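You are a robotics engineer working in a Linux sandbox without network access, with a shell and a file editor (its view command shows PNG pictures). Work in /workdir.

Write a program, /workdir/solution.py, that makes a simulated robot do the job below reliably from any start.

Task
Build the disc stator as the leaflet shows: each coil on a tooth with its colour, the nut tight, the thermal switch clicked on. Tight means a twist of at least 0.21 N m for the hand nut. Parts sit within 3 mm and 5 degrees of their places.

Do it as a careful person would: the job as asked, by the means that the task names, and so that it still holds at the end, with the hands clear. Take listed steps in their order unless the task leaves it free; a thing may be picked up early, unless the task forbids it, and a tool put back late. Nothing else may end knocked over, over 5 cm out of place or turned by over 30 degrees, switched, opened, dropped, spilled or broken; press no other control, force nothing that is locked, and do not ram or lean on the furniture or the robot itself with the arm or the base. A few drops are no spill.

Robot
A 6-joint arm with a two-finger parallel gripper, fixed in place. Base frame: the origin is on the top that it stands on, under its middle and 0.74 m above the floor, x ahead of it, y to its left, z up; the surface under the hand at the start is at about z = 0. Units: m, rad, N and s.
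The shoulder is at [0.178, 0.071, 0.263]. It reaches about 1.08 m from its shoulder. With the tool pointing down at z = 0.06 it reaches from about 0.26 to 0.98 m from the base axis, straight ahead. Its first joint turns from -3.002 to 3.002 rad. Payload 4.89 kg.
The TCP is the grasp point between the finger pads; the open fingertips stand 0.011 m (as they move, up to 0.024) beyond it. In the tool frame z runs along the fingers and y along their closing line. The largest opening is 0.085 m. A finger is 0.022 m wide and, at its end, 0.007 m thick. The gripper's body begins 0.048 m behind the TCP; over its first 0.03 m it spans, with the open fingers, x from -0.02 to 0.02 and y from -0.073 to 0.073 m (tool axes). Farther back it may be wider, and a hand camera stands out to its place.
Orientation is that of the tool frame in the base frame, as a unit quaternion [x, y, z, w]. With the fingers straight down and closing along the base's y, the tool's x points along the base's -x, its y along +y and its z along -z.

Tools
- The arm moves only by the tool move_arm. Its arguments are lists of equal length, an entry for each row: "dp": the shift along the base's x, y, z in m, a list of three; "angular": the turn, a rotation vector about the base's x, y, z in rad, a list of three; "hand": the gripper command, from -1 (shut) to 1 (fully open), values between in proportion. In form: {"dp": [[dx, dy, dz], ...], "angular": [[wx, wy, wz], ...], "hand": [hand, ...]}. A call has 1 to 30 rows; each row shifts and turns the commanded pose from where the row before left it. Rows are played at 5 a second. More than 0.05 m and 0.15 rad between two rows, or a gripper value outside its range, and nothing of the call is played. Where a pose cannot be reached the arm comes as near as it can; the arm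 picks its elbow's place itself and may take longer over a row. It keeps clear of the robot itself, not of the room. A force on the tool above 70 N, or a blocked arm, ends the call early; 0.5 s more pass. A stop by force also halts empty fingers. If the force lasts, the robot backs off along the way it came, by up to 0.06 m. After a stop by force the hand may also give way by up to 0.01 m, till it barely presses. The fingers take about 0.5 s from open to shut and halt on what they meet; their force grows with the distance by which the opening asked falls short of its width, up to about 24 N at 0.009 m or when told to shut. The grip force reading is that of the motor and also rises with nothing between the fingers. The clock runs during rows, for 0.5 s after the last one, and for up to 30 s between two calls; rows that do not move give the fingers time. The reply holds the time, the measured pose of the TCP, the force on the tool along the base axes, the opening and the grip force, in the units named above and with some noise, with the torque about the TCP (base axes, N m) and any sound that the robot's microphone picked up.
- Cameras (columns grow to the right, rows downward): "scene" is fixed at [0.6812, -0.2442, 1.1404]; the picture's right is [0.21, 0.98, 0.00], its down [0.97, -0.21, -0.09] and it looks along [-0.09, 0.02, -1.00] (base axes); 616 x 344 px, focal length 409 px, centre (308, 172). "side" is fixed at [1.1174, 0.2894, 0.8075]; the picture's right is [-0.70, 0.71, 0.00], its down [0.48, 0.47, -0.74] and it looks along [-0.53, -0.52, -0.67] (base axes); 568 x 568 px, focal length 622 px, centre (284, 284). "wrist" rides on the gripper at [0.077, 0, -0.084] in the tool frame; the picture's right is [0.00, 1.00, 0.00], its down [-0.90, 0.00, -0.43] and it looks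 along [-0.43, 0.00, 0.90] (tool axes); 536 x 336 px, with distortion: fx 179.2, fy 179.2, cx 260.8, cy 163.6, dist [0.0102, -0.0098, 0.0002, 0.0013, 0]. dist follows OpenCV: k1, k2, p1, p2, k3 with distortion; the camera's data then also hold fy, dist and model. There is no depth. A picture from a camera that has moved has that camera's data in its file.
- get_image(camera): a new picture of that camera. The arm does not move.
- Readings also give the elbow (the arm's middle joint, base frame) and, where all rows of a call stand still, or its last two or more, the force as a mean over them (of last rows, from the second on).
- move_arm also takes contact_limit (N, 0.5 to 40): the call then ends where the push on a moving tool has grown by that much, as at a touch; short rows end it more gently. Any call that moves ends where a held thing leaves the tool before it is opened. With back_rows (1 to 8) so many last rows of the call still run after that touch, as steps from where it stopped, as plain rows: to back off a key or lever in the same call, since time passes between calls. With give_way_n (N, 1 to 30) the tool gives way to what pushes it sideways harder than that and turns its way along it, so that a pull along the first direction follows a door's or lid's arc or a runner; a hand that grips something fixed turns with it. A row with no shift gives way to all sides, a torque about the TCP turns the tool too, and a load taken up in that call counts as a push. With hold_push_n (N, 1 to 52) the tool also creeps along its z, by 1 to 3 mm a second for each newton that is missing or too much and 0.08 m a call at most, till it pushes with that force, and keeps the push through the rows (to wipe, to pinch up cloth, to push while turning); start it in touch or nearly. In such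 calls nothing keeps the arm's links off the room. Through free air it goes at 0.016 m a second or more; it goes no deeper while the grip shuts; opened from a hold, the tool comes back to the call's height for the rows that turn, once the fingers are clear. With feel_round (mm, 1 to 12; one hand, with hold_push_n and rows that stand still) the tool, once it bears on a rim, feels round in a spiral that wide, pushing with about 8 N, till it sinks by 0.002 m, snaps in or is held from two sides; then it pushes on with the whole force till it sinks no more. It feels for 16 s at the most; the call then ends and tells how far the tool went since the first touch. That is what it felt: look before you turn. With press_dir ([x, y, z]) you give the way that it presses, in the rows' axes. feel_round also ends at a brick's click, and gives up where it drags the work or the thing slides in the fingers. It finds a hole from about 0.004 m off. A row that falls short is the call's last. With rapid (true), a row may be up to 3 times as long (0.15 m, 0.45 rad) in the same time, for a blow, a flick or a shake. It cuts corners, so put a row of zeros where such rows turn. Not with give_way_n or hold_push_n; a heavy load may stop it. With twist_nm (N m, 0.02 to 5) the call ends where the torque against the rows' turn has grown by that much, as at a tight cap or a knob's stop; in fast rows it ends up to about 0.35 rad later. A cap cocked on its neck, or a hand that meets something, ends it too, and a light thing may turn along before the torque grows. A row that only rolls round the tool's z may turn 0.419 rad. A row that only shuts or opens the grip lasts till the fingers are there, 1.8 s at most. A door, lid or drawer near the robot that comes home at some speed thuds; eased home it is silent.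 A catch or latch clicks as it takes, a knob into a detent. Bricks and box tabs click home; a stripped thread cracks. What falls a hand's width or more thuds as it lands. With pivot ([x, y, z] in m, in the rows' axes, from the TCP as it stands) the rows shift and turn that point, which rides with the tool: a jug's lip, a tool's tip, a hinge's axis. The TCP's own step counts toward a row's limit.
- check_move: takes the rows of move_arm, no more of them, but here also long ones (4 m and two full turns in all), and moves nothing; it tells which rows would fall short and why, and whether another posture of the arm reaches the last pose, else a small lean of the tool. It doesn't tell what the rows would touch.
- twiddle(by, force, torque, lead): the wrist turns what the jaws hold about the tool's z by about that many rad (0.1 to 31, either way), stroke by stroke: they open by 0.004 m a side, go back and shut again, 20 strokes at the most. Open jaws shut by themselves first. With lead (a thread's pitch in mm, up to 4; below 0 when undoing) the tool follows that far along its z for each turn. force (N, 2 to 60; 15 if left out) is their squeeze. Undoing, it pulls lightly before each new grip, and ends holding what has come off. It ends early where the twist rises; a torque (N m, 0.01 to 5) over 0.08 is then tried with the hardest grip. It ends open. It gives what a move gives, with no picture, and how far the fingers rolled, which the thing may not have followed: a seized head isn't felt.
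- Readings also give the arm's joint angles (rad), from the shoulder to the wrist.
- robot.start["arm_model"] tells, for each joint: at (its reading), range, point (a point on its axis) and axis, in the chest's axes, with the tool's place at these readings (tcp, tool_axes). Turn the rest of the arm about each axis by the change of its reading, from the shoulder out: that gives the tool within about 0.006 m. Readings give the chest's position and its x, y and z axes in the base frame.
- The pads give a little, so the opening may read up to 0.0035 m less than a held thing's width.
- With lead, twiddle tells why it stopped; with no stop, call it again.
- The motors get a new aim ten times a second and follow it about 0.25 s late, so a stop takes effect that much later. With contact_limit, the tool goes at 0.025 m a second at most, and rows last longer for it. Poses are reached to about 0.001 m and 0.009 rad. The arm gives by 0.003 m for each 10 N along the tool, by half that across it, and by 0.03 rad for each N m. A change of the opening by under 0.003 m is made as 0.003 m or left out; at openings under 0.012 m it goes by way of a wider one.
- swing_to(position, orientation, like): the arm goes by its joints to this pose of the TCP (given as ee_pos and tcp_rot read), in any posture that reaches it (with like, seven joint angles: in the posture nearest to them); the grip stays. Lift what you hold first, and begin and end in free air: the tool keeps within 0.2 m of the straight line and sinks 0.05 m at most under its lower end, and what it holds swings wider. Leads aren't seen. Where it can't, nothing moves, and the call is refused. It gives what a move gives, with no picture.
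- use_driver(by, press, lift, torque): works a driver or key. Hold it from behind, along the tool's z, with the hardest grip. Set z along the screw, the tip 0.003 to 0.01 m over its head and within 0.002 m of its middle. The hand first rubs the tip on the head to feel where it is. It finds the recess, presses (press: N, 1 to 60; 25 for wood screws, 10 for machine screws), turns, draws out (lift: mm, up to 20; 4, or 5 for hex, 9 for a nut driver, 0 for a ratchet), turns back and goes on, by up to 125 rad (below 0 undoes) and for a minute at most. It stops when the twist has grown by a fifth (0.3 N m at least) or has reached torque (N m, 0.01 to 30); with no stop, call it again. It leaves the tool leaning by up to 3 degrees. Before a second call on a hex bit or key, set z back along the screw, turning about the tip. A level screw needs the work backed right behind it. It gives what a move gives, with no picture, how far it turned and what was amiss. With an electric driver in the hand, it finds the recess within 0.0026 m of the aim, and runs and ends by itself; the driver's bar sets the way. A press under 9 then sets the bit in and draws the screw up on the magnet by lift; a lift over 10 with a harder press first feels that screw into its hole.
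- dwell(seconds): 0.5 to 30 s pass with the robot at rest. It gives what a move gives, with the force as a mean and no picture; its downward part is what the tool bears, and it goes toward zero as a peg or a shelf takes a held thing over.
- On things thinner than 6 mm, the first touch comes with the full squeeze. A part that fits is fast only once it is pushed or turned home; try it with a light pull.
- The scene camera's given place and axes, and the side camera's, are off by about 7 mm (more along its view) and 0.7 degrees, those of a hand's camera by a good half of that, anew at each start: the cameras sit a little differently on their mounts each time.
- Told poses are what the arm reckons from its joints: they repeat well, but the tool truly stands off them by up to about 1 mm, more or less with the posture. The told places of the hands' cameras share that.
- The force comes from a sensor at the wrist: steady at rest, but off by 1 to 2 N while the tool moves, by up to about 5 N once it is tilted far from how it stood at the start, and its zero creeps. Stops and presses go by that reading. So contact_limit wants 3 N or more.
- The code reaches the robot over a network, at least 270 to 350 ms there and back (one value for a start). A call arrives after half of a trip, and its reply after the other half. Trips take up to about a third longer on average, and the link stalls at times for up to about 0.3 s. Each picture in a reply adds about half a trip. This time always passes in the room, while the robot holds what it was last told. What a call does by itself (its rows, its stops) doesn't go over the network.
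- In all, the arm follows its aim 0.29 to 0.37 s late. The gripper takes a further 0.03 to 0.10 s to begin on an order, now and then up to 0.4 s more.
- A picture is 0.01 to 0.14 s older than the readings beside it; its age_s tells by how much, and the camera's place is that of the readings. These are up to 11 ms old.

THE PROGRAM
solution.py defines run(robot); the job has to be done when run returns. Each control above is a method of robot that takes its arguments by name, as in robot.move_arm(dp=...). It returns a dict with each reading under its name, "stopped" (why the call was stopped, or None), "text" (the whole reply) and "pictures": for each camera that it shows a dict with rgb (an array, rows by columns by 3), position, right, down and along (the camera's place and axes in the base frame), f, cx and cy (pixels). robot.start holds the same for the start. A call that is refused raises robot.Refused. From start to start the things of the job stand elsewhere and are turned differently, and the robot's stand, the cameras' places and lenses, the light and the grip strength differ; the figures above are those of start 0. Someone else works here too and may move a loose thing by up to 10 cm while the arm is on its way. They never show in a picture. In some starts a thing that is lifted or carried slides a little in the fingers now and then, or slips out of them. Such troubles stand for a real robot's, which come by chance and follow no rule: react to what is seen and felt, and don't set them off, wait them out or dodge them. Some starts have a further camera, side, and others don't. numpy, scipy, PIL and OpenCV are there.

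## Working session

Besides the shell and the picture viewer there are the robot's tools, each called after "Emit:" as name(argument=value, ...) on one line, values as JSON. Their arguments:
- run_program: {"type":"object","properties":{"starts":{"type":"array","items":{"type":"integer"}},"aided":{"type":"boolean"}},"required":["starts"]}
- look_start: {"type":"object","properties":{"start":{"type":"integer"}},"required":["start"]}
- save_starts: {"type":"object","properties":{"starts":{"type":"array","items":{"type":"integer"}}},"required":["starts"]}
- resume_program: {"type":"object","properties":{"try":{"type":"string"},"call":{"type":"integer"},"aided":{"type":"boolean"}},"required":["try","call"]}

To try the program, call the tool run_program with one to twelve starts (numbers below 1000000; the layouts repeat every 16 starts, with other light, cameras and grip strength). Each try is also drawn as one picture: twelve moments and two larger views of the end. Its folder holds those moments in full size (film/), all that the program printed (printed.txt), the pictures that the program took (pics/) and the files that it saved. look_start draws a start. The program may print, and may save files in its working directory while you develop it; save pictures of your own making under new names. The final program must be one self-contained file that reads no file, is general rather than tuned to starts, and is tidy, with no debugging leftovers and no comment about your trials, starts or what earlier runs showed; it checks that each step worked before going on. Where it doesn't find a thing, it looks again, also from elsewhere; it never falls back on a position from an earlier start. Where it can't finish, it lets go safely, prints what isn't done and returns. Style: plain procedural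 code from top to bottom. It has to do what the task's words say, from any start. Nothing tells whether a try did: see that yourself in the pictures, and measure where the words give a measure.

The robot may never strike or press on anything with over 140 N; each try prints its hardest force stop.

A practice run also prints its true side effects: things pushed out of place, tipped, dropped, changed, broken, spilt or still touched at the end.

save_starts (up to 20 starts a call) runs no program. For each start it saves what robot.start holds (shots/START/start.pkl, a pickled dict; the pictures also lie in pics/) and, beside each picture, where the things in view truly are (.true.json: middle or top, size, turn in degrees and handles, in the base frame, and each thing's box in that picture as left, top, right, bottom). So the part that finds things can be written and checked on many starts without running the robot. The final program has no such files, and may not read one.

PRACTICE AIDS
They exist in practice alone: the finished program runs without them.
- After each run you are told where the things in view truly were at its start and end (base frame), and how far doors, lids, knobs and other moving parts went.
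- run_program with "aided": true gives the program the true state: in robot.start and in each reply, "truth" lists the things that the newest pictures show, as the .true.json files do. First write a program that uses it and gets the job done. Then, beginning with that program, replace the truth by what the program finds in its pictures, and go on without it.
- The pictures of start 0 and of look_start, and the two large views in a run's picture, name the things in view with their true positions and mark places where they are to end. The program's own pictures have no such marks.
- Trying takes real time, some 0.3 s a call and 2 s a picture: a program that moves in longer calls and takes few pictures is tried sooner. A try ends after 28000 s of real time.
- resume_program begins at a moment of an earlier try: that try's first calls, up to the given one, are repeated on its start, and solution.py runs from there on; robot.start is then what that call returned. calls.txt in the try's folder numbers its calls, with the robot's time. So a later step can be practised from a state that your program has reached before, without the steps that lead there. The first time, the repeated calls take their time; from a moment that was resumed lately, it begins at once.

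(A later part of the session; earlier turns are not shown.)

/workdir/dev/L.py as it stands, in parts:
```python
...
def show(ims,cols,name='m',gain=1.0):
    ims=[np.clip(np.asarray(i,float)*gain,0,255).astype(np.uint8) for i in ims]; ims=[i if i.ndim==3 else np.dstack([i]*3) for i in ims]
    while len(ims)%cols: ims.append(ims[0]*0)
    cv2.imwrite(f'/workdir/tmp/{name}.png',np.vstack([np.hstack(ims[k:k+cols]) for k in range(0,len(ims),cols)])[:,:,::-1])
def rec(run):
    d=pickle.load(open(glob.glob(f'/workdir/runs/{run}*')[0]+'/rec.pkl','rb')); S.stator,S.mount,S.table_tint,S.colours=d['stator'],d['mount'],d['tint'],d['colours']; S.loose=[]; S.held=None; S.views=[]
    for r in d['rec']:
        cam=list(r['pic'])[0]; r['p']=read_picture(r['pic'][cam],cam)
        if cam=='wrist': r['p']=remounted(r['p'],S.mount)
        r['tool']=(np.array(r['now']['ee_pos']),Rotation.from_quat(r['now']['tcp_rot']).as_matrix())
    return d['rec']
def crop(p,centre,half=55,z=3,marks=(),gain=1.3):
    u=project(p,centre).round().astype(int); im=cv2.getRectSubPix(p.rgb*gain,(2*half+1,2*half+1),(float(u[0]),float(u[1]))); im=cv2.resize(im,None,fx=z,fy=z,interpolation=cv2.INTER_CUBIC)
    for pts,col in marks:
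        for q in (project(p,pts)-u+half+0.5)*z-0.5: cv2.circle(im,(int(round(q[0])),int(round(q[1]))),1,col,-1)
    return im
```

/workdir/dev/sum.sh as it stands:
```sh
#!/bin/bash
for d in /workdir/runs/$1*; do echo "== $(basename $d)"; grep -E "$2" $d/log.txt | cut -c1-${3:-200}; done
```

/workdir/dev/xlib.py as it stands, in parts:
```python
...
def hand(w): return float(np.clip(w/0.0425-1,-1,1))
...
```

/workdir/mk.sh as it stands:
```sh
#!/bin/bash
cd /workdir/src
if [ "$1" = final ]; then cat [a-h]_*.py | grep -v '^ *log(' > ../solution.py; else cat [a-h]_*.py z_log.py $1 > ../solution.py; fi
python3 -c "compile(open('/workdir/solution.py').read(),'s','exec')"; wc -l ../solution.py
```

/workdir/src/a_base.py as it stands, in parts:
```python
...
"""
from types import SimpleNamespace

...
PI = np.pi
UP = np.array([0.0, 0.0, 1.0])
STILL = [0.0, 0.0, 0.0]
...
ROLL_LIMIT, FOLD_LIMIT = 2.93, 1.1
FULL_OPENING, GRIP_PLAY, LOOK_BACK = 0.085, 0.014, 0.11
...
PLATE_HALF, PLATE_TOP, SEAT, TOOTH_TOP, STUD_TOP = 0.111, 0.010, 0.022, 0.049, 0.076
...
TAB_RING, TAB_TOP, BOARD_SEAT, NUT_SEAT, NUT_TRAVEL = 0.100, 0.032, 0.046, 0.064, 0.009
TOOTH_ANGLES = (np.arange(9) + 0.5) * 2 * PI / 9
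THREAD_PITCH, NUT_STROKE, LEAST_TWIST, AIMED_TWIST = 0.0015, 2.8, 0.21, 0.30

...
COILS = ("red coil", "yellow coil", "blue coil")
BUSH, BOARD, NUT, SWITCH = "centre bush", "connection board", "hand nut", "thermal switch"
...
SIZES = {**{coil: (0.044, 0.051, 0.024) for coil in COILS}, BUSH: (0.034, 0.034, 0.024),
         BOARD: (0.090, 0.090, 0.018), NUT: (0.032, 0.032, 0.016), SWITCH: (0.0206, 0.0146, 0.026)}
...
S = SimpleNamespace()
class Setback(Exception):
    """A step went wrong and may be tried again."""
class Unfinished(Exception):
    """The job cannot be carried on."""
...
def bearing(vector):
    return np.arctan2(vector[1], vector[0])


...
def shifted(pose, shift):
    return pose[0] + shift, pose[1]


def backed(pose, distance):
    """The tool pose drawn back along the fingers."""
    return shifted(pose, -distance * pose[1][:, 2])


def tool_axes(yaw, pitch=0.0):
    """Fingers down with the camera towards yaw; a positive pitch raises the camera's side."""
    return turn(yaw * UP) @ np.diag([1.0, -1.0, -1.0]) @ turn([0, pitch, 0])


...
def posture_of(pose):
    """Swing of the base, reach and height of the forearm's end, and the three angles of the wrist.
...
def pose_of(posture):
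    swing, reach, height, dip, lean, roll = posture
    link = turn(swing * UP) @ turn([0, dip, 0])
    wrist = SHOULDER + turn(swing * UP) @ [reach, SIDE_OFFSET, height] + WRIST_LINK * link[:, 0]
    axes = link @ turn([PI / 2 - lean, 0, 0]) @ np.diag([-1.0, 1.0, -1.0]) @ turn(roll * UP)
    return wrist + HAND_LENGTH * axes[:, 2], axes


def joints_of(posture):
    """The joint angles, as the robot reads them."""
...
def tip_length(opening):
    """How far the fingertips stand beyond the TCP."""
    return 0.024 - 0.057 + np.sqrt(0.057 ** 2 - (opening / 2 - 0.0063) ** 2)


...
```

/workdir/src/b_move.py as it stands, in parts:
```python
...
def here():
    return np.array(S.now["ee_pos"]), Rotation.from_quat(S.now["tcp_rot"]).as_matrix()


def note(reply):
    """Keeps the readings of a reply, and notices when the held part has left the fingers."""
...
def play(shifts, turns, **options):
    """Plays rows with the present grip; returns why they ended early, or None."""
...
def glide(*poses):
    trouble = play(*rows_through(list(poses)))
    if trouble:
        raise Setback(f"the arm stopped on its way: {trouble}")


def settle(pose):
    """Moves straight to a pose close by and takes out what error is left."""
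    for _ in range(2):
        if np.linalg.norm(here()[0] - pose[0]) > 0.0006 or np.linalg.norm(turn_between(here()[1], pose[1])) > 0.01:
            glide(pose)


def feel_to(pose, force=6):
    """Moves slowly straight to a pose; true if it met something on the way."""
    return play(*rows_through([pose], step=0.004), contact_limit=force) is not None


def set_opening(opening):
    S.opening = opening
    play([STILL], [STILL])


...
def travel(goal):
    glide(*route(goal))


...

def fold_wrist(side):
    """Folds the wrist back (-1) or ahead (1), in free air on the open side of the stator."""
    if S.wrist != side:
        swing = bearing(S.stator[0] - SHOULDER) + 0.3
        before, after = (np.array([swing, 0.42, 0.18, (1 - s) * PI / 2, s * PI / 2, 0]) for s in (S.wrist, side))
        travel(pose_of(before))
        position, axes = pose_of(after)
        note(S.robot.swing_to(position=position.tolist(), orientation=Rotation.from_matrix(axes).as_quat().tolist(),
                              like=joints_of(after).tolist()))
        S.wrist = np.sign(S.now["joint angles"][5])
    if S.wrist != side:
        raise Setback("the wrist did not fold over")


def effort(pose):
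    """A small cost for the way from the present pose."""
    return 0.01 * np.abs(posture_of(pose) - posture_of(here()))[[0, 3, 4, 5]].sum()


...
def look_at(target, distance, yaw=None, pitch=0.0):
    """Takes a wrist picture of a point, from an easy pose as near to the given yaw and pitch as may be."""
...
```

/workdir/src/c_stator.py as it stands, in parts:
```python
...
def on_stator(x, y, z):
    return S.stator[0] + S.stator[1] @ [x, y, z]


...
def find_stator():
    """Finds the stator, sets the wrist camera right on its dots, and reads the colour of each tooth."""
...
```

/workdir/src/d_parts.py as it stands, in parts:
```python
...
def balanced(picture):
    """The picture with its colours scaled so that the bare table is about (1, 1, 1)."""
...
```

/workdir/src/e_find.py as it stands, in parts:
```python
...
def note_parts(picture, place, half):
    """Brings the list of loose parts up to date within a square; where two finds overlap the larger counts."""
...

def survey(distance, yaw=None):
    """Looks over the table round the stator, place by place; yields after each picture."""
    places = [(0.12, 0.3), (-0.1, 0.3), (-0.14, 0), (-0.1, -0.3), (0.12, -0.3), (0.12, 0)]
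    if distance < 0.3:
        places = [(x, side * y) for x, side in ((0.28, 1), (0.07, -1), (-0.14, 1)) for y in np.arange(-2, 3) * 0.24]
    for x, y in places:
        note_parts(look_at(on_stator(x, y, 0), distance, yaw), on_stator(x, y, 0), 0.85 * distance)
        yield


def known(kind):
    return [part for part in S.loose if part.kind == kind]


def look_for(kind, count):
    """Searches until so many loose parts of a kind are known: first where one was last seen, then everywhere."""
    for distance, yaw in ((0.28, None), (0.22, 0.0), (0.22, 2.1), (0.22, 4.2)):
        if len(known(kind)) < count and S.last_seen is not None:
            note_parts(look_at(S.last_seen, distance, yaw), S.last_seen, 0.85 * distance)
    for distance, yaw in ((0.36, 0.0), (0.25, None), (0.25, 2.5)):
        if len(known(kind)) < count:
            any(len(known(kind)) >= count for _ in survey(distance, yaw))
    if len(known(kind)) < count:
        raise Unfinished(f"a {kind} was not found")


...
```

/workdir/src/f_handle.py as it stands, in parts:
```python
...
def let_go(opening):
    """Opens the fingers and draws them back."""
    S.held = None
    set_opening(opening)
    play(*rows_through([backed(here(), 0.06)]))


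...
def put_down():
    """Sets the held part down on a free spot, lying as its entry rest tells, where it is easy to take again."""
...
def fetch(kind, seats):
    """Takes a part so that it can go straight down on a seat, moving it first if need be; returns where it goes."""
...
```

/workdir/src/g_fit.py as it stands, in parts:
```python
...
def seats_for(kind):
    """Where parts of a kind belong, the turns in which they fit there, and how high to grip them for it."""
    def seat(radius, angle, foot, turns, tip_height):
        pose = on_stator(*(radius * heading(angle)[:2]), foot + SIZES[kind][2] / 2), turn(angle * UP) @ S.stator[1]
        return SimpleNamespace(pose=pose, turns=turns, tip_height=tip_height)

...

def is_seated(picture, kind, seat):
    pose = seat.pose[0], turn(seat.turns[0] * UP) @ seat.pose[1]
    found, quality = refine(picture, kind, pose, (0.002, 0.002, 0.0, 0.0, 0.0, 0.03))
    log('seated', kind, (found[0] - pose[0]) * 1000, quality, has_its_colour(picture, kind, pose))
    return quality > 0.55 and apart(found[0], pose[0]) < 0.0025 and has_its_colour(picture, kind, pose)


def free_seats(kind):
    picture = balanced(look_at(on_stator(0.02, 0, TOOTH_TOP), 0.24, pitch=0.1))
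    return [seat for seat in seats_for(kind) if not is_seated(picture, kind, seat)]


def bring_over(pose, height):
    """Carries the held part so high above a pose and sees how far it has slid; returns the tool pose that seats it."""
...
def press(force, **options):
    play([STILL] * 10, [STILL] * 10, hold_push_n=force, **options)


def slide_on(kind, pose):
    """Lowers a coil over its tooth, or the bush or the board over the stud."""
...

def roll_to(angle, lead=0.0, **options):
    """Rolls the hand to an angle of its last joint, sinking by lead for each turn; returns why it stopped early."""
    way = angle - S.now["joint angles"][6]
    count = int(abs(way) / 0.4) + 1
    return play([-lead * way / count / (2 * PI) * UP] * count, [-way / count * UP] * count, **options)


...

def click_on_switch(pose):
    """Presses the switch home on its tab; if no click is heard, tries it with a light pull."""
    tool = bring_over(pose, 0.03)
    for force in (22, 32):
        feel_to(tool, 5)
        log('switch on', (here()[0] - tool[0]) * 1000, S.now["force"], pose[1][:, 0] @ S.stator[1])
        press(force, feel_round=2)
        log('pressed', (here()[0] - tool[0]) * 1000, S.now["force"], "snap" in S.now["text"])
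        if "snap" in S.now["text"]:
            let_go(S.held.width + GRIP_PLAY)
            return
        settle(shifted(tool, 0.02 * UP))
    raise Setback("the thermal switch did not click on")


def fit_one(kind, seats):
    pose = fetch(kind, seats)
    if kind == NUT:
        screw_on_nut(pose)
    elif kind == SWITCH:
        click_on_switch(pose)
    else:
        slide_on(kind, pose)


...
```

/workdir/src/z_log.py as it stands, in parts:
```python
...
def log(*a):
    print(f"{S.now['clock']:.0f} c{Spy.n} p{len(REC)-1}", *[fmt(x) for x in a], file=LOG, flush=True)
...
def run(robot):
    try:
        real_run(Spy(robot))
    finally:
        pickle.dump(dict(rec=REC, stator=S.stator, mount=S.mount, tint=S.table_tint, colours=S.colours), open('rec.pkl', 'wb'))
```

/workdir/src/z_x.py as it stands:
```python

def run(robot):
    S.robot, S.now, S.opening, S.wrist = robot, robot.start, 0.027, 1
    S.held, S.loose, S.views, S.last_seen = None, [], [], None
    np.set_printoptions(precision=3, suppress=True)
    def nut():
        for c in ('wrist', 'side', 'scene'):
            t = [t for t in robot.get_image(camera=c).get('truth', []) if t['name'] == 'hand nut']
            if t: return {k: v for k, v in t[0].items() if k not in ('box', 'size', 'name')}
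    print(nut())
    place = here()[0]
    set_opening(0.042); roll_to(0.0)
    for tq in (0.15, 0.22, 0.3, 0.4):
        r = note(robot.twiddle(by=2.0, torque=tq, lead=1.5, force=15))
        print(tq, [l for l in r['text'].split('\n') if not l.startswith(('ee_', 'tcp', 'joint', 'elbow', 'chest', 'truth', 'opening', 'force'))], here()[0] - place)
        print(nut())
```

Emit:
resume_program(try="020_start46", call=376, aided=true)

```text
start 46: the program ran to its end; ended at 703 s after 11 calls; force stops 0; side effects: none; picture: runs/030_start46/film.png
truly, at the start (base frame, m): red coil middle [0.334, -0.165, 0.012], turned 24.0 degrees; yellow coil middle [0.838, -0.049, 0.012], turned -174.0 degrees; blue coil middle [1.005, -0.193, 0.012], turned 48.0 degrees; red coil middle [0.859, -0.377, 0.012], turned -172.0 degrees; yellow coil middle [1.029, -0.272, 0.012], turned -90.0 degrees; blue coil middle [0.32, -0.392, 0.012], turned -89.0 degrees; red coil middle [0.871, -0.254, 0.012], turned -143.0 degrees; yellow coil middle [0.595, -0.045, 0.012], turned 13.0 degrees; blue coil middle [0.357, -0.266, 0.012], turned 123.0 degrees; centre bush middle [0.909, -0.106, 0.012], turned 88.0 degrees; connection board middle [0.501, -0.267, 0.009], turned 137.0 degrees; hand nut middle [0.543, -0.382, 0.008], turned 19.0 degrees; thermal switch middle [0.911, -0.176, 0.008], turned 94.0 degrees; leaflet middle [0.694, -0.542, 0.133], turned 177.0 degrees
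truly, at the end (base frame, m): red coil middle [0.617, -0.205, 0.034], turned 150.0 degrees; yellow coil middle [0.709, -0.281, 0.034], turned -50.0 degrees; blue coil middle [0.649, -0.177, 0.034], turned 110.0 degrees; red coil middle [0.723, -0.204, 0.034], turned 30.0 degrees; yellow coil middle [0.691, -0.178, 0.034], turned 70.0 degrees; blue coil middle [0.73, -0.246, 0.034], turned -10.0 degrees; red coil middle [0.67, -0.296, 0.034], turned -89.0 degrees; yellow coil middle [0.61, -0.246, 0.034], turned -169.0 degrees; blue coil middle [0.631, -0.281, 0.034], turned -130.0 degrees; centre bush middle [0.67, -0.235, 0.034], turned -47.0 degrees; connection board middle [0.67, -0.235, 0.055], turned 137.0 degrees; hand nut middle [0.67, -0.235, 0.072], turned 1.0 degrees; thermal switch middle [0.911, -0.176, 0.008], turned 94.0 degrees; leaflet middle [0.694, -0.542, 0.133], turned 177.0 degrees
{'centre': [0.67, -0.235, 0.072], 'yaw': 24.0, 'tilt': 0, 'foot_top_z': [0.064, 0.08]}
0.15 ['clock: 665.8', 'mean force: [-0.11, 0.0, -0.06]', 'moment: [0.01, 0.0, 0.01]', 'finger_force: 0.0', 'fingers rolled: 0.017', 'strokes: 2', 'stopped: the twist at the wrist rose to the torque asked for'] [0. 0. 0.]
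{'centre': [0.67, -0.235, 0.072], 'yaw': 12.0, 'tilt': 0, 'foot_top_z': [0.064, 0.08]}
0.22 ['clock: 678.9', 'mean force: [-0.04, 0.09, 0.44]', 'moment: [-0.01, 0.0, 0.01]', 'finger_force: 0.0', 'fingers rolled: 0.017', 'strokes: 2', 'stopped: the twist at the wrist rose to the torque asked for'] [0. 0. 0.]
{'centre': [0.67, -0.235, 0.072], 'yaw': 9.0, 'tilt': 0, 'foot_top_z': [0.064, 0.08]}
0.3 ['clock: 692.4', 'mean force: [-0.19, 0.36, -0.07]', 'moment: [-0.04, -0.04, 0.01]', 'finger_force: 0.1', 'fingers rolled: 0.0', 'strokes: 2', 'stopped: the twist at the wrist rose to the torque asked for'] [0.    0.    0.001]
{'centre': [0.67, -0.235, 0.072], 'yaw': 3.0, 'tilt': 0, 'foot_top_z': [0.064, 0.08]}
0.4 ['clock: 702.7', 'mean force: [-0.24, 0.02, 0.06]', 'moment: [-0.01, -0.05, 0.01]', 'finger_force: 0.0', 'fingers rolled: 2.007', 'strokes: 2'] [0.    0.    0.001]
{'centre': [0.67, -0.235, 0.072], 'yaw': 1.0, 'tilt': 0, 'foot_top_z': [0.064, 0.08]}
```

```bash
cd /workdir; sed -n '313,319p' runs/020_start46/calls.txt | cut -c1-150; (cd dev; python3 -c "
from L import *
for n in ('020_start46','020_start43','020_start37','020_start45','020_start38'):
    R=rec(n); print(n,[ (i,t['yaw']) for i,r in enumerate(R) for t in (r['truth'] or []) if t['name']=='hand nut' and t['centre'][2]>0.06][-4:])
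"); python3 - <<'E'
s=open('/workdir/src/z_x.py').read()
i=s.index("    set_opening(0.042)")
s=s[:i]+'''    print(S.now['joint angles'])
    for k in range(4):
        r = note(robot.twiddle(by=31.0, torque=0.3, lead=1.5, force=15))
        print([l for l in r['text'].split('\\n') if not l.startswith(('ee_', 'tcp', 'elbow', 'chest', 'truth', 'force', 'mean', 'mom'))], (here()[0] - place) * 1000, r['stopped'])
        print(nut())
        if r['stopped']: break
'''
open('/workdir/src/z_x.py','w').write(s)
E
./mk.sh z_x.py
```

```text
313 522.4 s move_arm
314 523.5 s move_arm
315 525.6 s move_arm
316 528.1 s move_arm
317 529.5 s move_arm
318 533.5 s move_arm
319 534.7 s move_arm
020_start46 [(69, -3.0), (70, -3.0), (71, -3.0), (72, -3.0)]
020_start43 [(77, -45.0), (78, -45.0), (79, -45.0), (80, -45.0)]
020_start37 [(72, -140.0), (73, -140.0), (74, -140.0), (75, -140.0)]
020_start45 [(81, 72.0), (82, 72.0), (83, 72.0), (84, 72.0)]
020_start38 [(71, 113.0), (72, 113.0), (73, 113.0), (74, 113.0)]
1213 ../solution.py
```

Emit:
resume_program(try="020_start46", call=316, aided=true)

```text
start 46: the program ran to its end; ended at 693 s after 7 calls; force stops 0; side effects: none; picture: runs/031_start46/film.png
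truly, at the start (base frame, m): red coil middle [0.334, -0.165, 0.012], turned 24.0 degrees; yellow coil middle [0.838, -0.049, 0.012], turned -174.0 degrees; blue coil middle [1.005, -0.193, 0.012], turned 48.0 degrees; red coil middle [0.859, -0.377, 0.012], turned -172.0 degrees; yellow coil middle [1.029, -0.272, 0.012], turned -90.0 degrees; blue coil middle [0.32, -0.392, 0.012], turned -89.0 degrees; red coil middle [0.871, -0.254, 0.012], turned -143.0 degrees; yellow coil middle [0.595, -0.045, 0.012], turned 13.0 degrees; blue coil middle [0.357, -0.266, 0.012], turned 123.0 degrees; centre bush middle [0.909, -0.106, 0.012], turned 88.0 degrees; connection board middle [0.501, -0.267, 0.009], turned 137.0 degrees; hand nut middle [0.543, -0.382, 0.008], turned 19.0 degrees; thermal switch middle [0.911, -0.176, 0.008], turned 94.0 degrees; leaflet middle [0.694, -0.542, 0.133], turned 177.0 degrees
truly, at the end (base frame, m): red coil middle [0.617, -0.205, 0.034], turned 150.0 degrees; yellow coil middle [0.709, -0.281, 0.034], turned -50.0 degrees; blue coil middle [0.649, -0.177, 0.034], turned 110.0 degrees; red coil middle [0.723, -0.204, 0.034], turned 30.0 degrees; yellow coil middle [0.691, -0.178, 0.034], turned 70.0 degrees; blue coil middle [0.73, -0.246, 0.034], turned -10.0 degrees; red coil middle [0.67, -0.296, 0.034], turned -89.0 degrees; yellow coil middle [0.61, -0.246, 0.034], turned -169.0 degrees; blue coil middle [0.631, -0.281, 0.034], turned -130.0 degrees; centre bush middle [0.67, -0.235, 0.034], turned -47.0 degrees; connection board middle [0.67, -0.235, 0.055], turned 137.0 degrees; hand nut middle [0.67, -0.235, 0.072], turned 1.0 degrees; thermal switch middle [0.911, -0.176, 0.008], turned 94.0 degrees; leaflet middle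 [0.694, -0.542, 0.133], turned 177.0 degrees
{'centre': [0.67, -0.235, 0.081], 'yaw': -130.0, 'tilt': 0, 'foot_top_z': [0.073, 0.089]}
[-0.574, 0.63, 0.0, 1.682, 2.318, 1.573, 2.808]
['clock: 591.8', 'opening: 0.048', 'finger_force: 0.1', 'joint angles: [-0.569, 0.635, 0.0, 1.686, 2.33, 1.585, 2.63]', 'fingers rolled: 15.533', 'strokes: 6'] [ 0.4  0.2 -2.9] None
{'centre': [0.67, -0.235, 0.077], 'yaw': 61.0, 'tilt': 0, 'foot_top_z': [0.069, 0.085]}
['clock: 653.7', 'opening: 0.048', 'finger_force: 0.1', 'joint angles: [-0.576, 0.641, 0.0, 1.691, 2.339, 1.569, 2.613]', 'fingers rolled: 15.708', 'strokes: 6'] [-0.5  0.  -7. ] None
{'centre': [0.67, -0.235, 0.073], 'yaw': -119.0, 'tilt': 0, 'foot_top_z': [0.065, 0.081]}
['clock: 692.4', 'opening: 0.048', 'finger_force: 0.0', 'joint angles: [-0.572, 0.642, 0.0, 1.693, 2.344, 1.578, 0.785]', 'fingers rolled: 5.393', 'strokes: 4', 'stopped: the twist at the wrist rose to the torque asked for'] [-0.4  0.4 -8. ] the twist at the wrist rose to the torque asked for
{'centre': [0.67, -0.235, 0.072], 'yaw': 1.0, 'tilt': 0, 'foot_top_z': [0.064, 0.08]}
```

```bash
cd /workdir/dev; python3 -c "
from L import *
for n in ('020_start46','020_start43','020_start37','020_start45','020_start38'):
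    R=rec(n); sy=np.degrees(bearing(S.stator[1][:,0])); print(n,round(sy),[ (i,r['by'][1][:6],t['yaw'],t['tilt'],t['centre'][2]) for i,r in enumerate(R) for t in (r['truth'] or []) if t['name']=='thermal switch'][-5:])
"; cd ..; dev/sum.sh 020 'switch on|pressed'
```

```text
020_start46 90 [(68, 'shift_', -176.0, 90, 0.008), (69, 'read_s', -175.0, 0, 0.013), (70, 'fetch', -175.0, 0, 0.013), (71, 'click_', 180.0, 0, 0.066), (72, 'free_s', -179.0, 0, 0.035)]
020_start43 90 [(76, 'shift_', -38.0, 90, 0.008), (77, 'read_s', -16.0, 0, 0.013), (78, 'fetch', -16.0, 0, 0.013), (79, 'click_', -179.0, 0, 0.066), (80, 'free_s', 179.0, 0, 0.035)]
020_start37 90 [(71, 'shift_', -175.0, 90, 0.008), (72, 'read_s', 163.0, 0, 0.013), (73, 'fetch', 163.0, 0, 0.013), (74, 'click_', -180.0, 1, 0.066), (75, 'free_s', 180.0, 0, 0.035)]
020_start45 45 [(80, 'shift_', -76.0, 90, 0.008), (81, 'read_s', -75.0, 0, 0.013), (82, 'fetch', -75.0, 0, 0.013), (83, 'click_', 136.0, 1, 0.066), (84, 'free_s', 135.0, 0, 0.035)]
020_start38 90 [(70, 'shift_', 130.0, 90, 0.008), (71, 'read_s', 153.0, 0, 0.013), (72, 'fetch', 153.0, 0, 0.013), (73, 'click_', -180.0, 0, 0.065), (74, 'free_s', 179.0, 0, 0.035)]
== 020_start37
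904 c511 p74 switch on [-0.27 0.45 7.90] (0.3 0.5 -0.7) [0. 1. 0.]
912 c512 p74 pressed [-0.369 0.951 -0.1987] (0.5 0.8 1.3) True
== 020_start38
873 c505 p73 switch on [0.38 0.60 8.60] (-0.2 0 -0.3) [0. 1. 0.]
884 c506 p73 pressed [0.7835 0.6954 0.5985] (-0.9 -1 -0.8) True
== 020_start39
== 020_start43
963 c560 p79 switch on [0.1027 0.1747 0.9998] (0.1 0.3 -0.5) [0. -1. 0.]
973 c561 p79 pressed [0.1027 0.2747 -0.3002] (0.6 0.3 -0.3) True
== 020_start45
1051 c574 p83 switch on [-0.14 -0.52 8.20] (-2.6 -0.1 0.1) [0. -1. 0.]
1055 c575 p83 pressed [-1.1442 -0.2184 -0.4002] (-1.5 0.6 -0.4) True
== 020_start46
880 c509 p71 switch on [0.49 -0.15 1.40] (0 0.1 1.2) [0. -1. 0.]
898 c510 p71 pressed [0.39 -0.15 1.30] (2.8 4.7 6.6) False
902 c513 p71 switch on [0.29 -0.15 1.90] (0 0.4 1.2) [0. -1. 0.]
912 c514 p71 pressed [0.2856 -0.2487 0.3007] (0.4 0.2 1.5) True
```

```bash
cd /workdir/dev; cat > t8.py <<'E'
from L import *
ims=[]
for n in ('020_start46','020_start43','020_start37','020_start45','020_start38'):
    R=rec(n); row=[]
    for i,r in enumerate(R):
        for t in (r['truth'] or []):
            if t['name']=='thermal switch' and 'wrist' in r['pic'] and np.linalg.norm(r['p'].position-t['centre'])<0.27 and r['by'][0]!='x' and i>len(R)-12:
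                im=crop(r['p'],np.array(t['centre']),half=22,z=4,gain=1.2); cv2.putText(im,f"{i} {t['yaw']:.0f} {t['tilt']}",(2,12),0,0.45,(255,0,0)); row.append(im)
    row=row[-8:]; ims+=row+[row[0]*0]*(8-len(row))
show(ims,8)
E
python3 t8.py; ls ../tmp | head -50
```

```text
a.png
b.png
c.png
m.png
m0.png
m1.png
o0
o1
```

View /workdir/tmp/m.png

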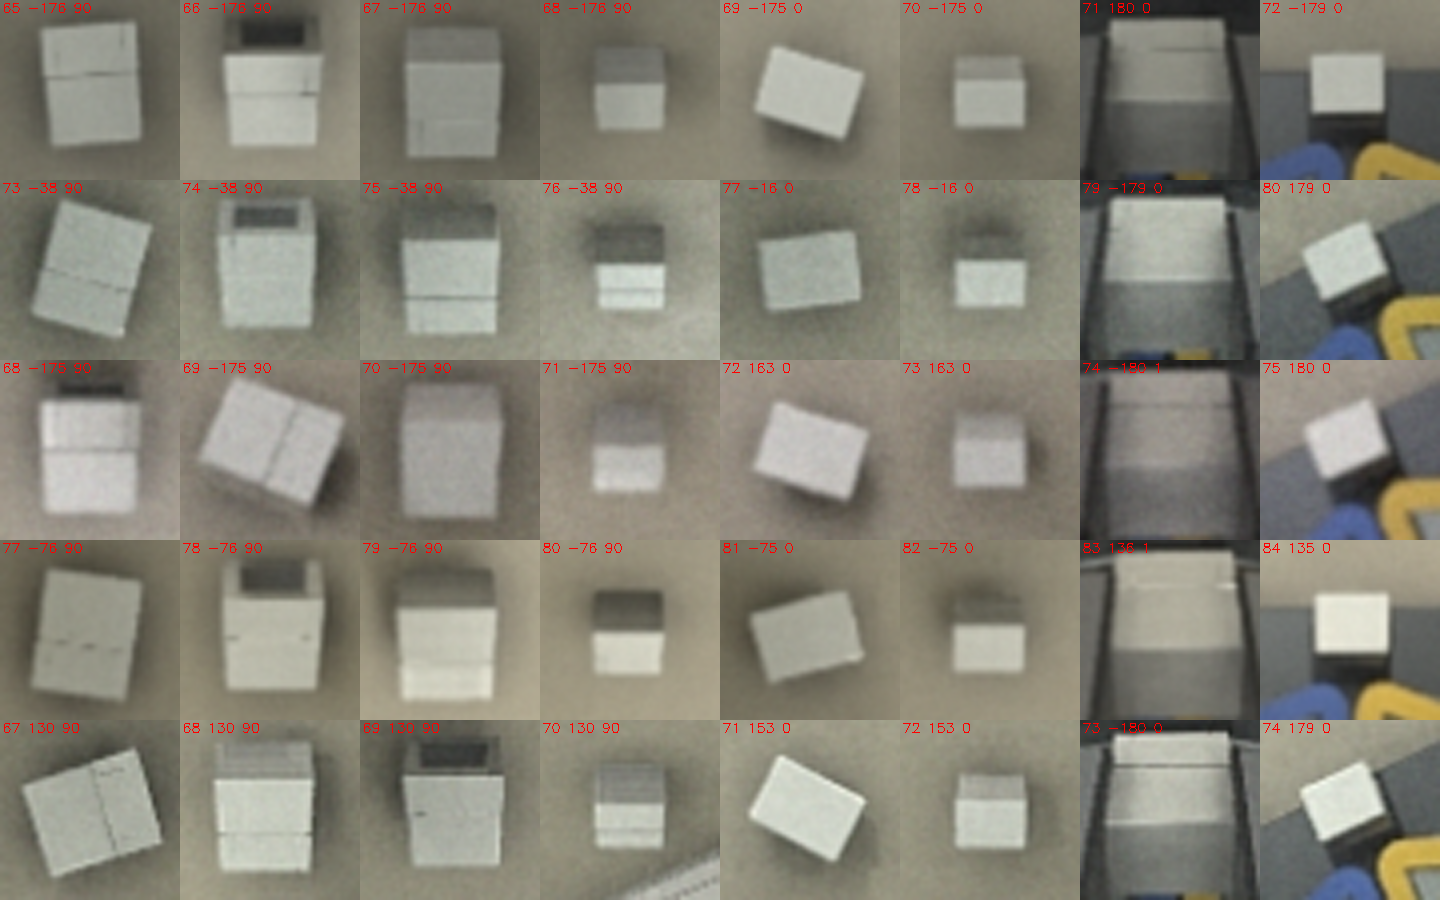

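```bash
cd /workdir; python3 - <<'E'
import re
def sub(f, a, b):
    s=open(f).read(); assert s.count(a)==1,(f,a,s.count(a)); open(f,'w').write(s.replace(a,b))
f='src/g_fit.py'; s=open(f).read()
i=s.index('def roll_to('); j=s.index('def click_on_switch')
s=s[:i]+'''def start_nut(pose):
    """Sets the nut on the stud and turns it into the thread."""
    tool = bring_over(pose, NUT_TRAVEL + 0.015)
    feel_to(tool, 5)
    log('nut on', (here()[0] - tool[0]) * 1000, S.now["force"])
    if here()[0][2] - tool[0][2] > NUT_TRAVEL + 0.002:
        press(6, feel_round=2)
        log('nut felt', (here()[0] - tool[0]) * 1000, S.now["force"])
    if here()[0][2] - tool[0][2] > NUT_TRAVEL + 0.002:
        glide(shifted(here(), 0.02 * UP))
        raise Setback("the hand nut did not go on the stud")
    step = (ROLL_LIMIT - 0.1 - S.now["joint angles"][6]) / 15
    play([STILL] * 15, [-step * UP] * 15, hold_push_n=4)
    let_go(SIZES[NUT][0] + GRIP_PLAY)


def tighten_nut():
    """Runs the nut down until the wrist feels the twist, and then makes sure that it sits on the board."""
    width = SIZES[NUT][0]
    grip = on_stator(0, 0, NUT_SEAT + 0.0065 + tip_length(width)), tool_axes(posture_of(here())[0] + PI)
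    set_opening(width + GRIP_PLAY)
    travel(backed(grip, 0.04))
    for twist in NUT_TWISTS:
        settle(grip)
        stop = note(S.robot.twiddle(by=13, torque=twist, lead=THREAD_PITCH))["stopped"]
        log('twiddle', twist, stop, S.now["fingers rolled"], (here()[0] - grip[0]) * 1000)
        if stop:
            break
    let_go(width + GRIP_PLAY)
    if "twist" not in (stop or ""):
        raise Setback("the hand nut did not come tight")
    if not is_seated(balanced(look_at(on_stator(0, 0, NUT_SEAT), 0.2, pitch=-0.35)), NUT, seats_for(NUT)[0]):
        raise Setback("the hand nut is not down on the board")


'''+s[j:]
i=s.index('def fit_one(')
s=s[:i]+'''def fit_next(kind):
    """Fits one more part of a kind, unless the stator is seen to carry them all; true if it does."""
    seats = free_seats(kind)
    if not seats:
        if kind == NUT:
            tighten_nut()
        return True
    pose = fetch(kind, seats)
    if kind == NUT:
        start_nut(pose)
    elif kind == SWITCH:
        click_on_switch(pose)
    else:
        slide_on(kind, pose)
    return False


def fit_all(kind):
    """Fits all parts of a kind, starting afresh with an empty hand after each setback."""
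    for _ in range(16):
        try:
            if S.held is not None:
                put_down()
            fold_wrist(1)
            if fit_next(kind):
                return
        except Setback as setback:
            print(f"Trying again: {setback}.")
            log('SETBACK', setback)
    raise Unfinished(f"the {kind} could not be fitted")


def withdraw():
    """Sets down what is held and raises the hand."""
    with suppress(Unfinished, Setback, S.robot.Refused):
        if S.held is not None:
            put_down()
    with suppress(Setback, S.robot.Refused):
        if S.held is not None:
            feel_to(shifted(here(), -here()[0][2] * UP), 5)
            let_go(S.held.width + GRIP_PLAY)
        glide(shifted(here(), max(0.2 - here()[0][2], 0) * UP))


def run(robot):
    S.robot, S.now, S.opening, S.wrist = robot, robot.start, FULL_OPENING, 1
    S.held, S.loose, S.views, S.last_seen = None, [], [], None
    to_do = [*COILS, BUSH, BOARD, NUT, SWITCH]
    try:
        take_posture(posture_of(here()))
        find_stator()
        survey(0.36)
        while to_do:
            fit_all(to_do[0])
            to_do.pop(0)
    except (Unfinished, Setback, robot.Refused) as reason:
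        print(f"Stopped: {reason}. Not done: {', '.join(to_do)}.")
    else:
        print("The stator is built.")
    withdraw()
'''
s=s.replace('''def is_seated(picture, kind, seat):
    pose = seat.pose[0], turn''','''def is_seated(picture, kind, seat, lift=0.0):
    pose = seat.pose[0] + lift * UP, turn''')
s=s.replace('''    picture = balanced(look_at(on_stator(0.02, 0, TOOTH_TOP), 0.24, pitch=0.1))
    return [seat for seat in seats_for(kind) if not is_seated(picture, kind, seat)]''','''    """The seats that still lack their part; the nut counts from the moment it is on the stud."""
    picture = balanced(look_at(on_stator(0.02, 0, TOOTH_TOP), 0.24, pitch=0.1))
    lifts = (NUT_TRAVEL, NUT_TRAVEL / 2, 0.0) if kind == NUT else (0.0,)
    return [seat for seat in seats_for(kind) if not any(is_seated(picture, kind, seat, lift) for lift in lifts)]''')
open(f,'w').write(s)
sub('src/a_base.py','THREAD_PITCH, NUT_STROKE, LEAST_TWIST, AIMED_TWIST = 0.0015, 2.8, 0.21, 0.30','THREAD_PITCH, NUT_TWISTS = 1.5, (0.3, 0.3, 0.3, 0.3, 0.27, 0.24)')
sub('src/a_base.py','from types import','from contextlib import suppress\nfrom types import')
sub('src/b_move.py','''def fold_wrist(side):''','''def take_posture(posture):
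    """Swings the arm into a posture by its joints, unless it stands so already."""
    joints, (position, axes) = joints_of(posture), pose_of(posture)
    if np.abs(joints - S.now["joint angles"]).max() > 0.3:
        with suppress(S.robot.Refused):
            note(S.robot.swing_to(position=position.tolist(), orientation=Rotation.from_matrix(axes).as_quat().tolist(),
                                  like=joints.tolist()))
    S.wrist = np.sign(S.now["joint angles"][5])
    if np.abs(joints - S.now["joint angles"]).max() > 0.3:
        raise Setback("the arm found no way into the posture that it needs")


def fold_wrist(side):''')
s=open('src/b_move.py').read(); i=s.index("        position, axes = pose_of(after)"); j=s.index("def effort")
open('src/b_move.py','w').write(s[:i]+"        take_posture(after)\n\n\n"+s[j:])
sub('src/e_find.py','''def survey(distance, yaw=None):
    """Looks over the table round the stator, place by place; yields after each picture."""''','''def survey(distance, yaw=None, kind=None, count=1):
    """Looks over the table round the stator, place by place, until so many parts of a kind are known."""''')
sub('src/e_find.py','''        note_parts(look_at(on_stator(x, y, 0), distance, yaw), on_stator(x, y, 0), 0.85 * distance)
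        yield
''','''        if len(known(kind)) < count:
            note_parts(look_at(on_stator(x, y, 0), distance, yaw), on_stator(x, y, 0), 0.85 * distance)
''')
sub('src/e_find.py','''        if len(known(kind)) < count:
            any(len(known(kind)) >= count for _ in survey(distance, yaw))
''','''        survey(distance, yaw, kind, count)
''')
sub('src/z_log.py',"stator=S.stator, mount=S.mount, tint=S.table_tint, colours=S.colours","**{a: getattr(S, b, None) for a, b in (('stator', 'stator'), ('mount', 'mount'), ('tint', 'table_tint'), ('colours', 'colours'))}")
E
cat > src/z_x.py <<'E'

_plan = plan_fitting
def plan_fitting(part, seats):
    t = [t for r in REC for t in (r['truth'] or []) if t['name'] == SWITCH]
    if part.kind == SWITCH and t:
        off = np.radians(t[-1]['yaw']) - bearing(part.pose[1][:, 0])
        seats[0].turns = [-PI / 2 if np.cos(off) > 0 else PI / 2]
    return _plan(part, seats)
E
./mk.sh z_x.py
```

```text
1211 ../solution.py
```

Emit:
run_program(starts=[55,48,49,50,51,52], aided=true)

```text
start 55: the program ran to its end; ended at 1104 s after 575 calls; force stops 0; side effects: none; picture: runs/032_start55/film.png
truly, at the start (base frame, m): red coil middle [0.253, -0.217, 0.012], turned 159.0 degrees; yellow coil middle [0.413, -0.644, 0.012], turned 147.0 degrees; blue coil middle [0.262, -0.697, 0.012], turned 114.0 degrees; red coil middle [0.568, -0.677, 0.012], turned 180.0 degrees; yellow coil middle [0.407, -0.525, 0.012], turned -38.0 degrees; blue coil middle [0.281, -0.361, 0.012], turned -134.0 degrees; red coil middle [0.47, -0.819, 0.012], turned -159.0 degrees; yellow coil middle [-0.195, -0.375, 0.012], turned 89.0 degrees; blue coil middle [0.092, -0.61, 0.012], turned 2.0 degrees; centre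 bush middle [0.351, -0.419, 0.012], turned 35.0 degrees; connection board middle [-0.042, -0.442, 0.009], turned -131.0 degrees; hand nut middle [-0.006, -0.255, 0.008], turned -130.0 degrees; thermal switch middle [0.323, -0.589, 0.008], turned -143.0 degrees; leaflet middle [-0.006, -0.724, 0.133], turned 135.0 degrees
truly, at the end (base frame, m): red coil middle [0.124, -0.542, 0.034], turned -135.0 degrees; yellow coil middle [0.116, -0.464, 0.034], turned 145.0 degrees; blue coil middle [0.191, -0.443, 0.034], turned 65.0 degrees; red coil middle [0.225, -0.514, 0.034], turned -15.0 degrees; yellow coil middle [0.222, -0.473, 0.034], turned 25.0 degrees; blue coil middle [0.106, -0.504, 0.034], turned -175.0 degrees; red coil middle [0.151, -0.44, 0.034], turned 105.0 degrees; yellow coil middle [0.161, -0.559, 0.034], turned -95.0 degrees; blue coil middle [0.202, -0.548, 0.034], turned -55.0 degrees; centre bush middle [0.167, -0.499, 0.034], turned -55.0 degrees; connection board middle [0.166, -0.499, 0.055], turned -172.0 degrees; hand nut middle [0.166, -0.499, 0.072], turned 170.0 degrees; thermal switch middle [0.237, -0.428, 0.035], turned -45.0 degrees; leaflet middle [-0.006, -0.724, 0.133], turned 135.0 degrees
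Trying again: the red coil slipped out of the fingers.
Trying again: the yellow coil did not go down.
Trying again: the yellow coil slipped out of the fingers.
Trying again: the blue coil slipped out of the fingers.
Trying again: the blue coil slipped out of the fingers.
Trying again: the thermal switch slipped out of the fingers.
The stator is built.

start 48: the program ran to its end; ended at 851 s after 416 calls; force stops 0; side effects: none; picture: runs/032_start48/film.png
truly, at the start (base frame, m): red coil middle [0.402, -0.39, 0.012], turned 166.0 degrees; yellow coil middle [0.771, -0.341, 0.012], turned -168.0 degrees; blue coil middle [0.888, -0.392, 0.012], turned -116.0 degrees; red coil middle [0.628, -0.085, 0.012], turned 12.0 degrees; yellow coil middle [0.753, -0.058, 0.012], turned 89.0 degrees; blue coil middle [0.252, -0.207, 0.012], turned -111.0 degrees; red coil middle [0.849, -0.226, 0.012], turned -36.0 degrees; yellow coil middle [0.515, -0.026, 0.012], turned 21.0 degrees; blue coil middle [0.296, -0.385, 0.012], turned -3.0 degrees; centre bush middle [0.667, -0.296, 0.012], turned 52.0 degrees; connection board middle [0.165, -0.376, 0.009], turned 15.0 degrees; hand nut middle [0.297, -0.123, 0.008], turned -142.0 degrees; thermal switch middle [0.756, -0.273, 0.008], turned -2.0 degrees; leaflet middle [0.484, -0.557, 0.133], turned -179.0 degrees
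truly, at the end (base frame, m): red coil middle [0.523, -0.205, 0.034], turned 30.0 degrees; yellow coil middle [0.509, -0.282, 0.034], turned -50.0 degrees; blue coil middle [0.431, -0.282, 0.034], turned -130.0 degrees; red coil middle [0.417, -0.205, 0.034], turned 150.0 degrees; yellow coil middle [0.491, -0.177, 0.034], turned 70.0 degrees; blue coil middle [0.449, -0.178, 0.034], turned 110.0 degrees; red coil middle [0.47, -0.296, 0.034], turned -90.0 degrees; yellow coil middle [0.41, -0.246, 0.034], turned -170.0 degrees; blue coil middle [0.53, -0.246, 0.034], turned -10.0 degrees; centre bush middle [0.47, -0.235, 0.034], turned 7.0 degrees; connection board middle [0.47, -0.235, 0.055], turned 105.0 degrees; hand nut middle [0.47, -0.235, 0.072], turned -160.0 degrees; thermal switch middle [0.47, -0.135, 0.035], turned 0.0 degrees; leaflet middle [0.484, -0.557, 0.133], turned -179.0 degrees
Trying again: the fingers did not close on the red coil.
The stator is built.

start 49: the program ran to its end; ended at 790 s after 382 calls; force stops 0; side effects: none; picture: runs/032_start49/film.png
truly, at the start (base frame, m): red coil middle [0.356, -0.377, 0.012], turned -86.0 degrees; yellow coil middle [0.679, -0.384, 0.012], turned -119.0 degrees; blue coil middle [0.844, -0.336, 0.012], turned 136.0 degrees; red coil middle [0.708, -0.247, 0.012], turned -162.0 degrees; yellow coil middle [0.758, -0.086, 0.012], turned -92.0 degrees; blue coil middle [0.464, -0.043, 0.012], turned 111.0 degrees; red coil middle [0.966, -0.168, 0.012], turned 43.0 degrees; yellow coil middle [0.237, -0.345, 0.012], turned 141.0 degrees; blue coil middle [0.274, -0.223, 0.012], turned 145.0 degrees; centre bush middle [0.762, -0.33, 0.012], turned -105.0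 degrees; connection board middle [0.347, -0.114, 0.009], turned -110.0 degrees; hand nut middle [0.158, -0.255, 0.008], turned 4.0 degrees; thermal switch middle [0.831, -0.238, 0.008], turned 147.0 degrees
truly, at the end (base frame, m): red coil middle [0.52, -0.296, 0.034], turned -90.0 degrees; yellow coil middle [0.46, -0.246, 0.034], turned -170.0 degrees; blue coil middle [0.58, -0.246, 0.034], turned -10.0 degrees; red coil middle [0.573, -0.205, 0.034], turned 30.0 degrees; yellow coil middle [0.559, -0.282, 0.034], turned -50.0 degrees; blue coil middle [0.499, -0.177, 0.034], turned 111.0 degrees; red coil middle [0.467, -0.204, 0.034], turned 150.0 degrees; yellow coil middle [0.541, -0.178, 0.034], turned 70.0 degrees; blue coil middle [0.481, -0.281, 0.034], turned -130.0 degrees; centre bush middle [0.52, -0.235, 0.034], turned -60.0 degrees; connection board middle [0.52, -0.235, 0.055], turned -110.0 degrees; hand nut middle [0.52, -0.235, 0.072], turned 34.0 degrees; thermal switch middle [0.52, -0.135, 0.035], turned 0.0 degrees; leaflet middle [0.529, -0.546, 0.133], turned -177.0 degrees
The stator is built.

start 50: the program ran to its end; ended at 804 s after 430 calls; force stops 0; side effects: none; picture: runs/032_start50/film.png
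truly, at the start (base frame, m): red coil middle [0.185, -0.254, 0.012], turned 9.0 degrees; yellow coil middle [0.946, -0.461, 0.012], turned -7.0 degrees; blue coil middle [0.805, -0.288, 0.012], turned 50.0 degrees; red coil middle [0.584, -0.11, 0.012], turned 30.0 degrees; yellow coil middle [0.764, -0.183, 0.012], turned 22.0 degrees; blue coil middle [0.475, -0.063, 0.012], turned -130.0 degrees; red coil middle [0.843, -0.399, 0.012], turned -120.0 degrees; yellow coil middle [0.187, -0.446, 0.012], turned -109.0 degrees; blue coil middle [0.242, -0.165, 0.012], turned -6.0 degrees; centre bush middle [0.894, -0.267, 0.012], turned -65.0 degrees; connection board middle [0.339, -0.361, 0.009], turned -115.0 degrees; hand nut middle [0.234, -0.356, 0.008], turned -94.0 degrees; thermal switch middle [0.761, -0.401, 0.008], turned 16.0 degrees
truly, at the end (base frame, m): red coil middle [0.573, -0.254, 0.034], turned 31.0 degrees; yellow coil middle [0.559, -0.332, 0.034], turned -50.0 degrees; blue coil middle [0.58, -0.295, 0.034], turned -10.0 degrees; red coil middle [0.521, -0.346, 0.034], turned -90.0 degrees; yellow coil middle [0.541, -0.228, 0.034], turned 70.0 degrees; blue coil middle [0.481, -0.331, 0.034], turned -130.0 degrees; red coil middle [0.467, -0.254, 0.034], turned 150.0 degrees; yellow coil middle [0.46, -0.296, 0.034], turned -170.0 degrees; blue coil middle [0.499, -0.228, 0.034], turned 110.0 degrees; centre bush middle [0.52, -0.285, 0.034], turned -155.0 degrees; connection board middle [0.339, -0.361, 0.009], turned -115.0 degrees; hand nut middle [0.234, -0.356, 0.008], turned -94.0 degrees; thermal switch middle [0.761, -0.401, 0.008], turned 16.0 degrees; scrap tray middle [0.025, -0.335, 0.015], turned -180.0 degrees; leaflet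 middle [-0.1, -0.589, 0.133], turned -180.0 degrees; new carbon brush middle [0.047, -0.22, 0.029], turned -180.0 degrees
Trying again: the fingers did not close on the red coil.
Stopped: a centre bush was not found. Not done: centre bush, connection board, hand nut, thermal switch.

start 51: the program ran to its end; ended at 905 s after 432 calls; force stops 0; side effects: none; picture: runs/032_start51/film.png
truly, at the start (base frame, m): red coil middle [0.629, -0.411, 0.012], turned 104.0 degrees; yellow coil middle [0.842, -0.3, 0.012], turned 98.0 degrees; blue coil middle [0.717, -0.338, 0.012], turned 29.0 degrees; red coil middle [0.919, -0.431, 0.012], turned -147.0 degrees; yellow coil middle [0.735, -0.023, 0.012], turned 87.0 degrees; blue coil middle [0.167, -0.442, 0.012], turned 41.0 degrees; red coil middle [0.723, -0.159, 0.012], turned 50.0 degrees; yellow coil middle [0.327, -0.253, 0.012], turned -92.0 degrees; blue coil middle [0.342, -0.147, 0.012], turned -147.0 degrees; centre bush middle [0.988, -0.294, 0.012], turned 74.0 degrees; connection board middle [0.318, -0.395, 0.009], turned -169.0 degrees; hand nut middle [0.447, -0.427, 0.008], turned -129.0 degrees; thermal switch middle [0.723, -0.268, 0.008], turned 160.0 degrees
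truly, at the end (base frame, m): red coil middle [0.573, -0.255, 0.034], turned 30.0 degrees; yellow coil middle [0.559, -0.332, 0.034], turned -50.0 degrees; blue coil middle [0.481, -0.332, 0.034], turned -131.0 degrees; red coil middle [0.52, -0.346, 0.034], turned -90.0 degrees; yellow coil middle [0.46, -0.295, 0.034], turned -170.0 degrees; blue coil middle [0.58, -0.296, 0.034], turned -10.0 degrees; red coil middle [0.467, -0.254, 0.034], turned 150.0 degrees; yellow coil middle [0.541, -0.228, 0.034], turned 70.0 degrees; blue coil middle [0.499, -0.227, 0.034], turned 110.0 degrees; centre bush middle [0.52, -0.285, 0.034], turned 24.0 degrees; connection board middle [0.52, -0.285, 0.055], turned -124.0 degrees; hand nut middle [0.52, -0.285, 0.072], turned -151.0 degrees; thermal switch middle [0.52, -0.185, 0.035], turned 0.0 degrees; leaflet middle [0.585, -0.575, 0.133], turned 176.0 degrees
Trying again: the yellow coil slipped out of the fingers.
The stator is built.

start 52: the program ran to its end; ended at 972 s after 460 calls; force stops 0; side effects: none; picture: runs/032_start52/film.png
truly, at the start (base frame, m): red coil middle [0.139, -0.457, 0.012], turned 41.0 degrees; yellow coil middle [0.371, -0.9, 0.012], turned 80.0 degrees; blue coil middle [0.152, -0.67, 0.012], turned -25.0 degrees; red coil middle [0.425, -0.765, 0.012], turned -177.0 degrees; yellow coil middle [0.468, -0.937, 0.012], turned 2.0 degrees; blue coil middle [0.285, -0.378, 0.012], turned -63.0 degrees; red coil middle [0.543, -0.754, 0.012], turned -127.0 degrees; yellow coil middle [0.025, -0.438, 0.012], turned 52.0 degrees; blue coil middle [0.344, -0.441, 0.012], turned 3.0 degrees; centre bush middle [0.68, -0.613, 0.012], turned 137.0 degrees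; connection board middle [0.08, -0.52, 0.009], turned 136.0 degrees; hand nut middle [0.258, -0.474, 0.008], turned 98.0 degrees; thermal switch middle [0.263, -0.804, 0.008], turned 165.0 degrees; leaflet middle [0.021, -0.772, 0.133], turned 131.0 degrees
truly, at the end (base frame, m): red coil middle [0.367, -0.656, 0.034], turned -16.0 degrees; yellow coil middle [0.257, -0.605, 0.034], turned 144.0 degrees; blue coil middle [0.342, -0.69, 0.034], turned -55.0 degrees; red coil middle [0.265, -0.683, 0.034], turned -135.0 degrees; yellow coil middle [0.363, -0.614, 0.034], turned 25.0 degrees; blue coil middle [0.247, -0.646, 0.034], turned -175.0 degrees; red coil middle [0.292, -0.581, 0.034], turned 105.0 degrees; yellow coil middle [0.302, -0.701, 0.034], turned -95.0 degrees; blue coil middle [0.334, -0.584, 0.034], turned 65.0 degrees; centre bush middle [0.308, -0.64, 0.034], turned 136.0 degrees; connection board middle [0.307, -0.64, 0.055], turned 136.0 degrees; hand nut middle [0.308, -0.64, 0.072], turned 78.0 degrees; thermal switch middle [0.378, -0.569, 0.035], turned -45.0 degrees; leaflet middle [0.021, -0.772, 0.133], turned 131.0 degrees
The stator is built.
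```

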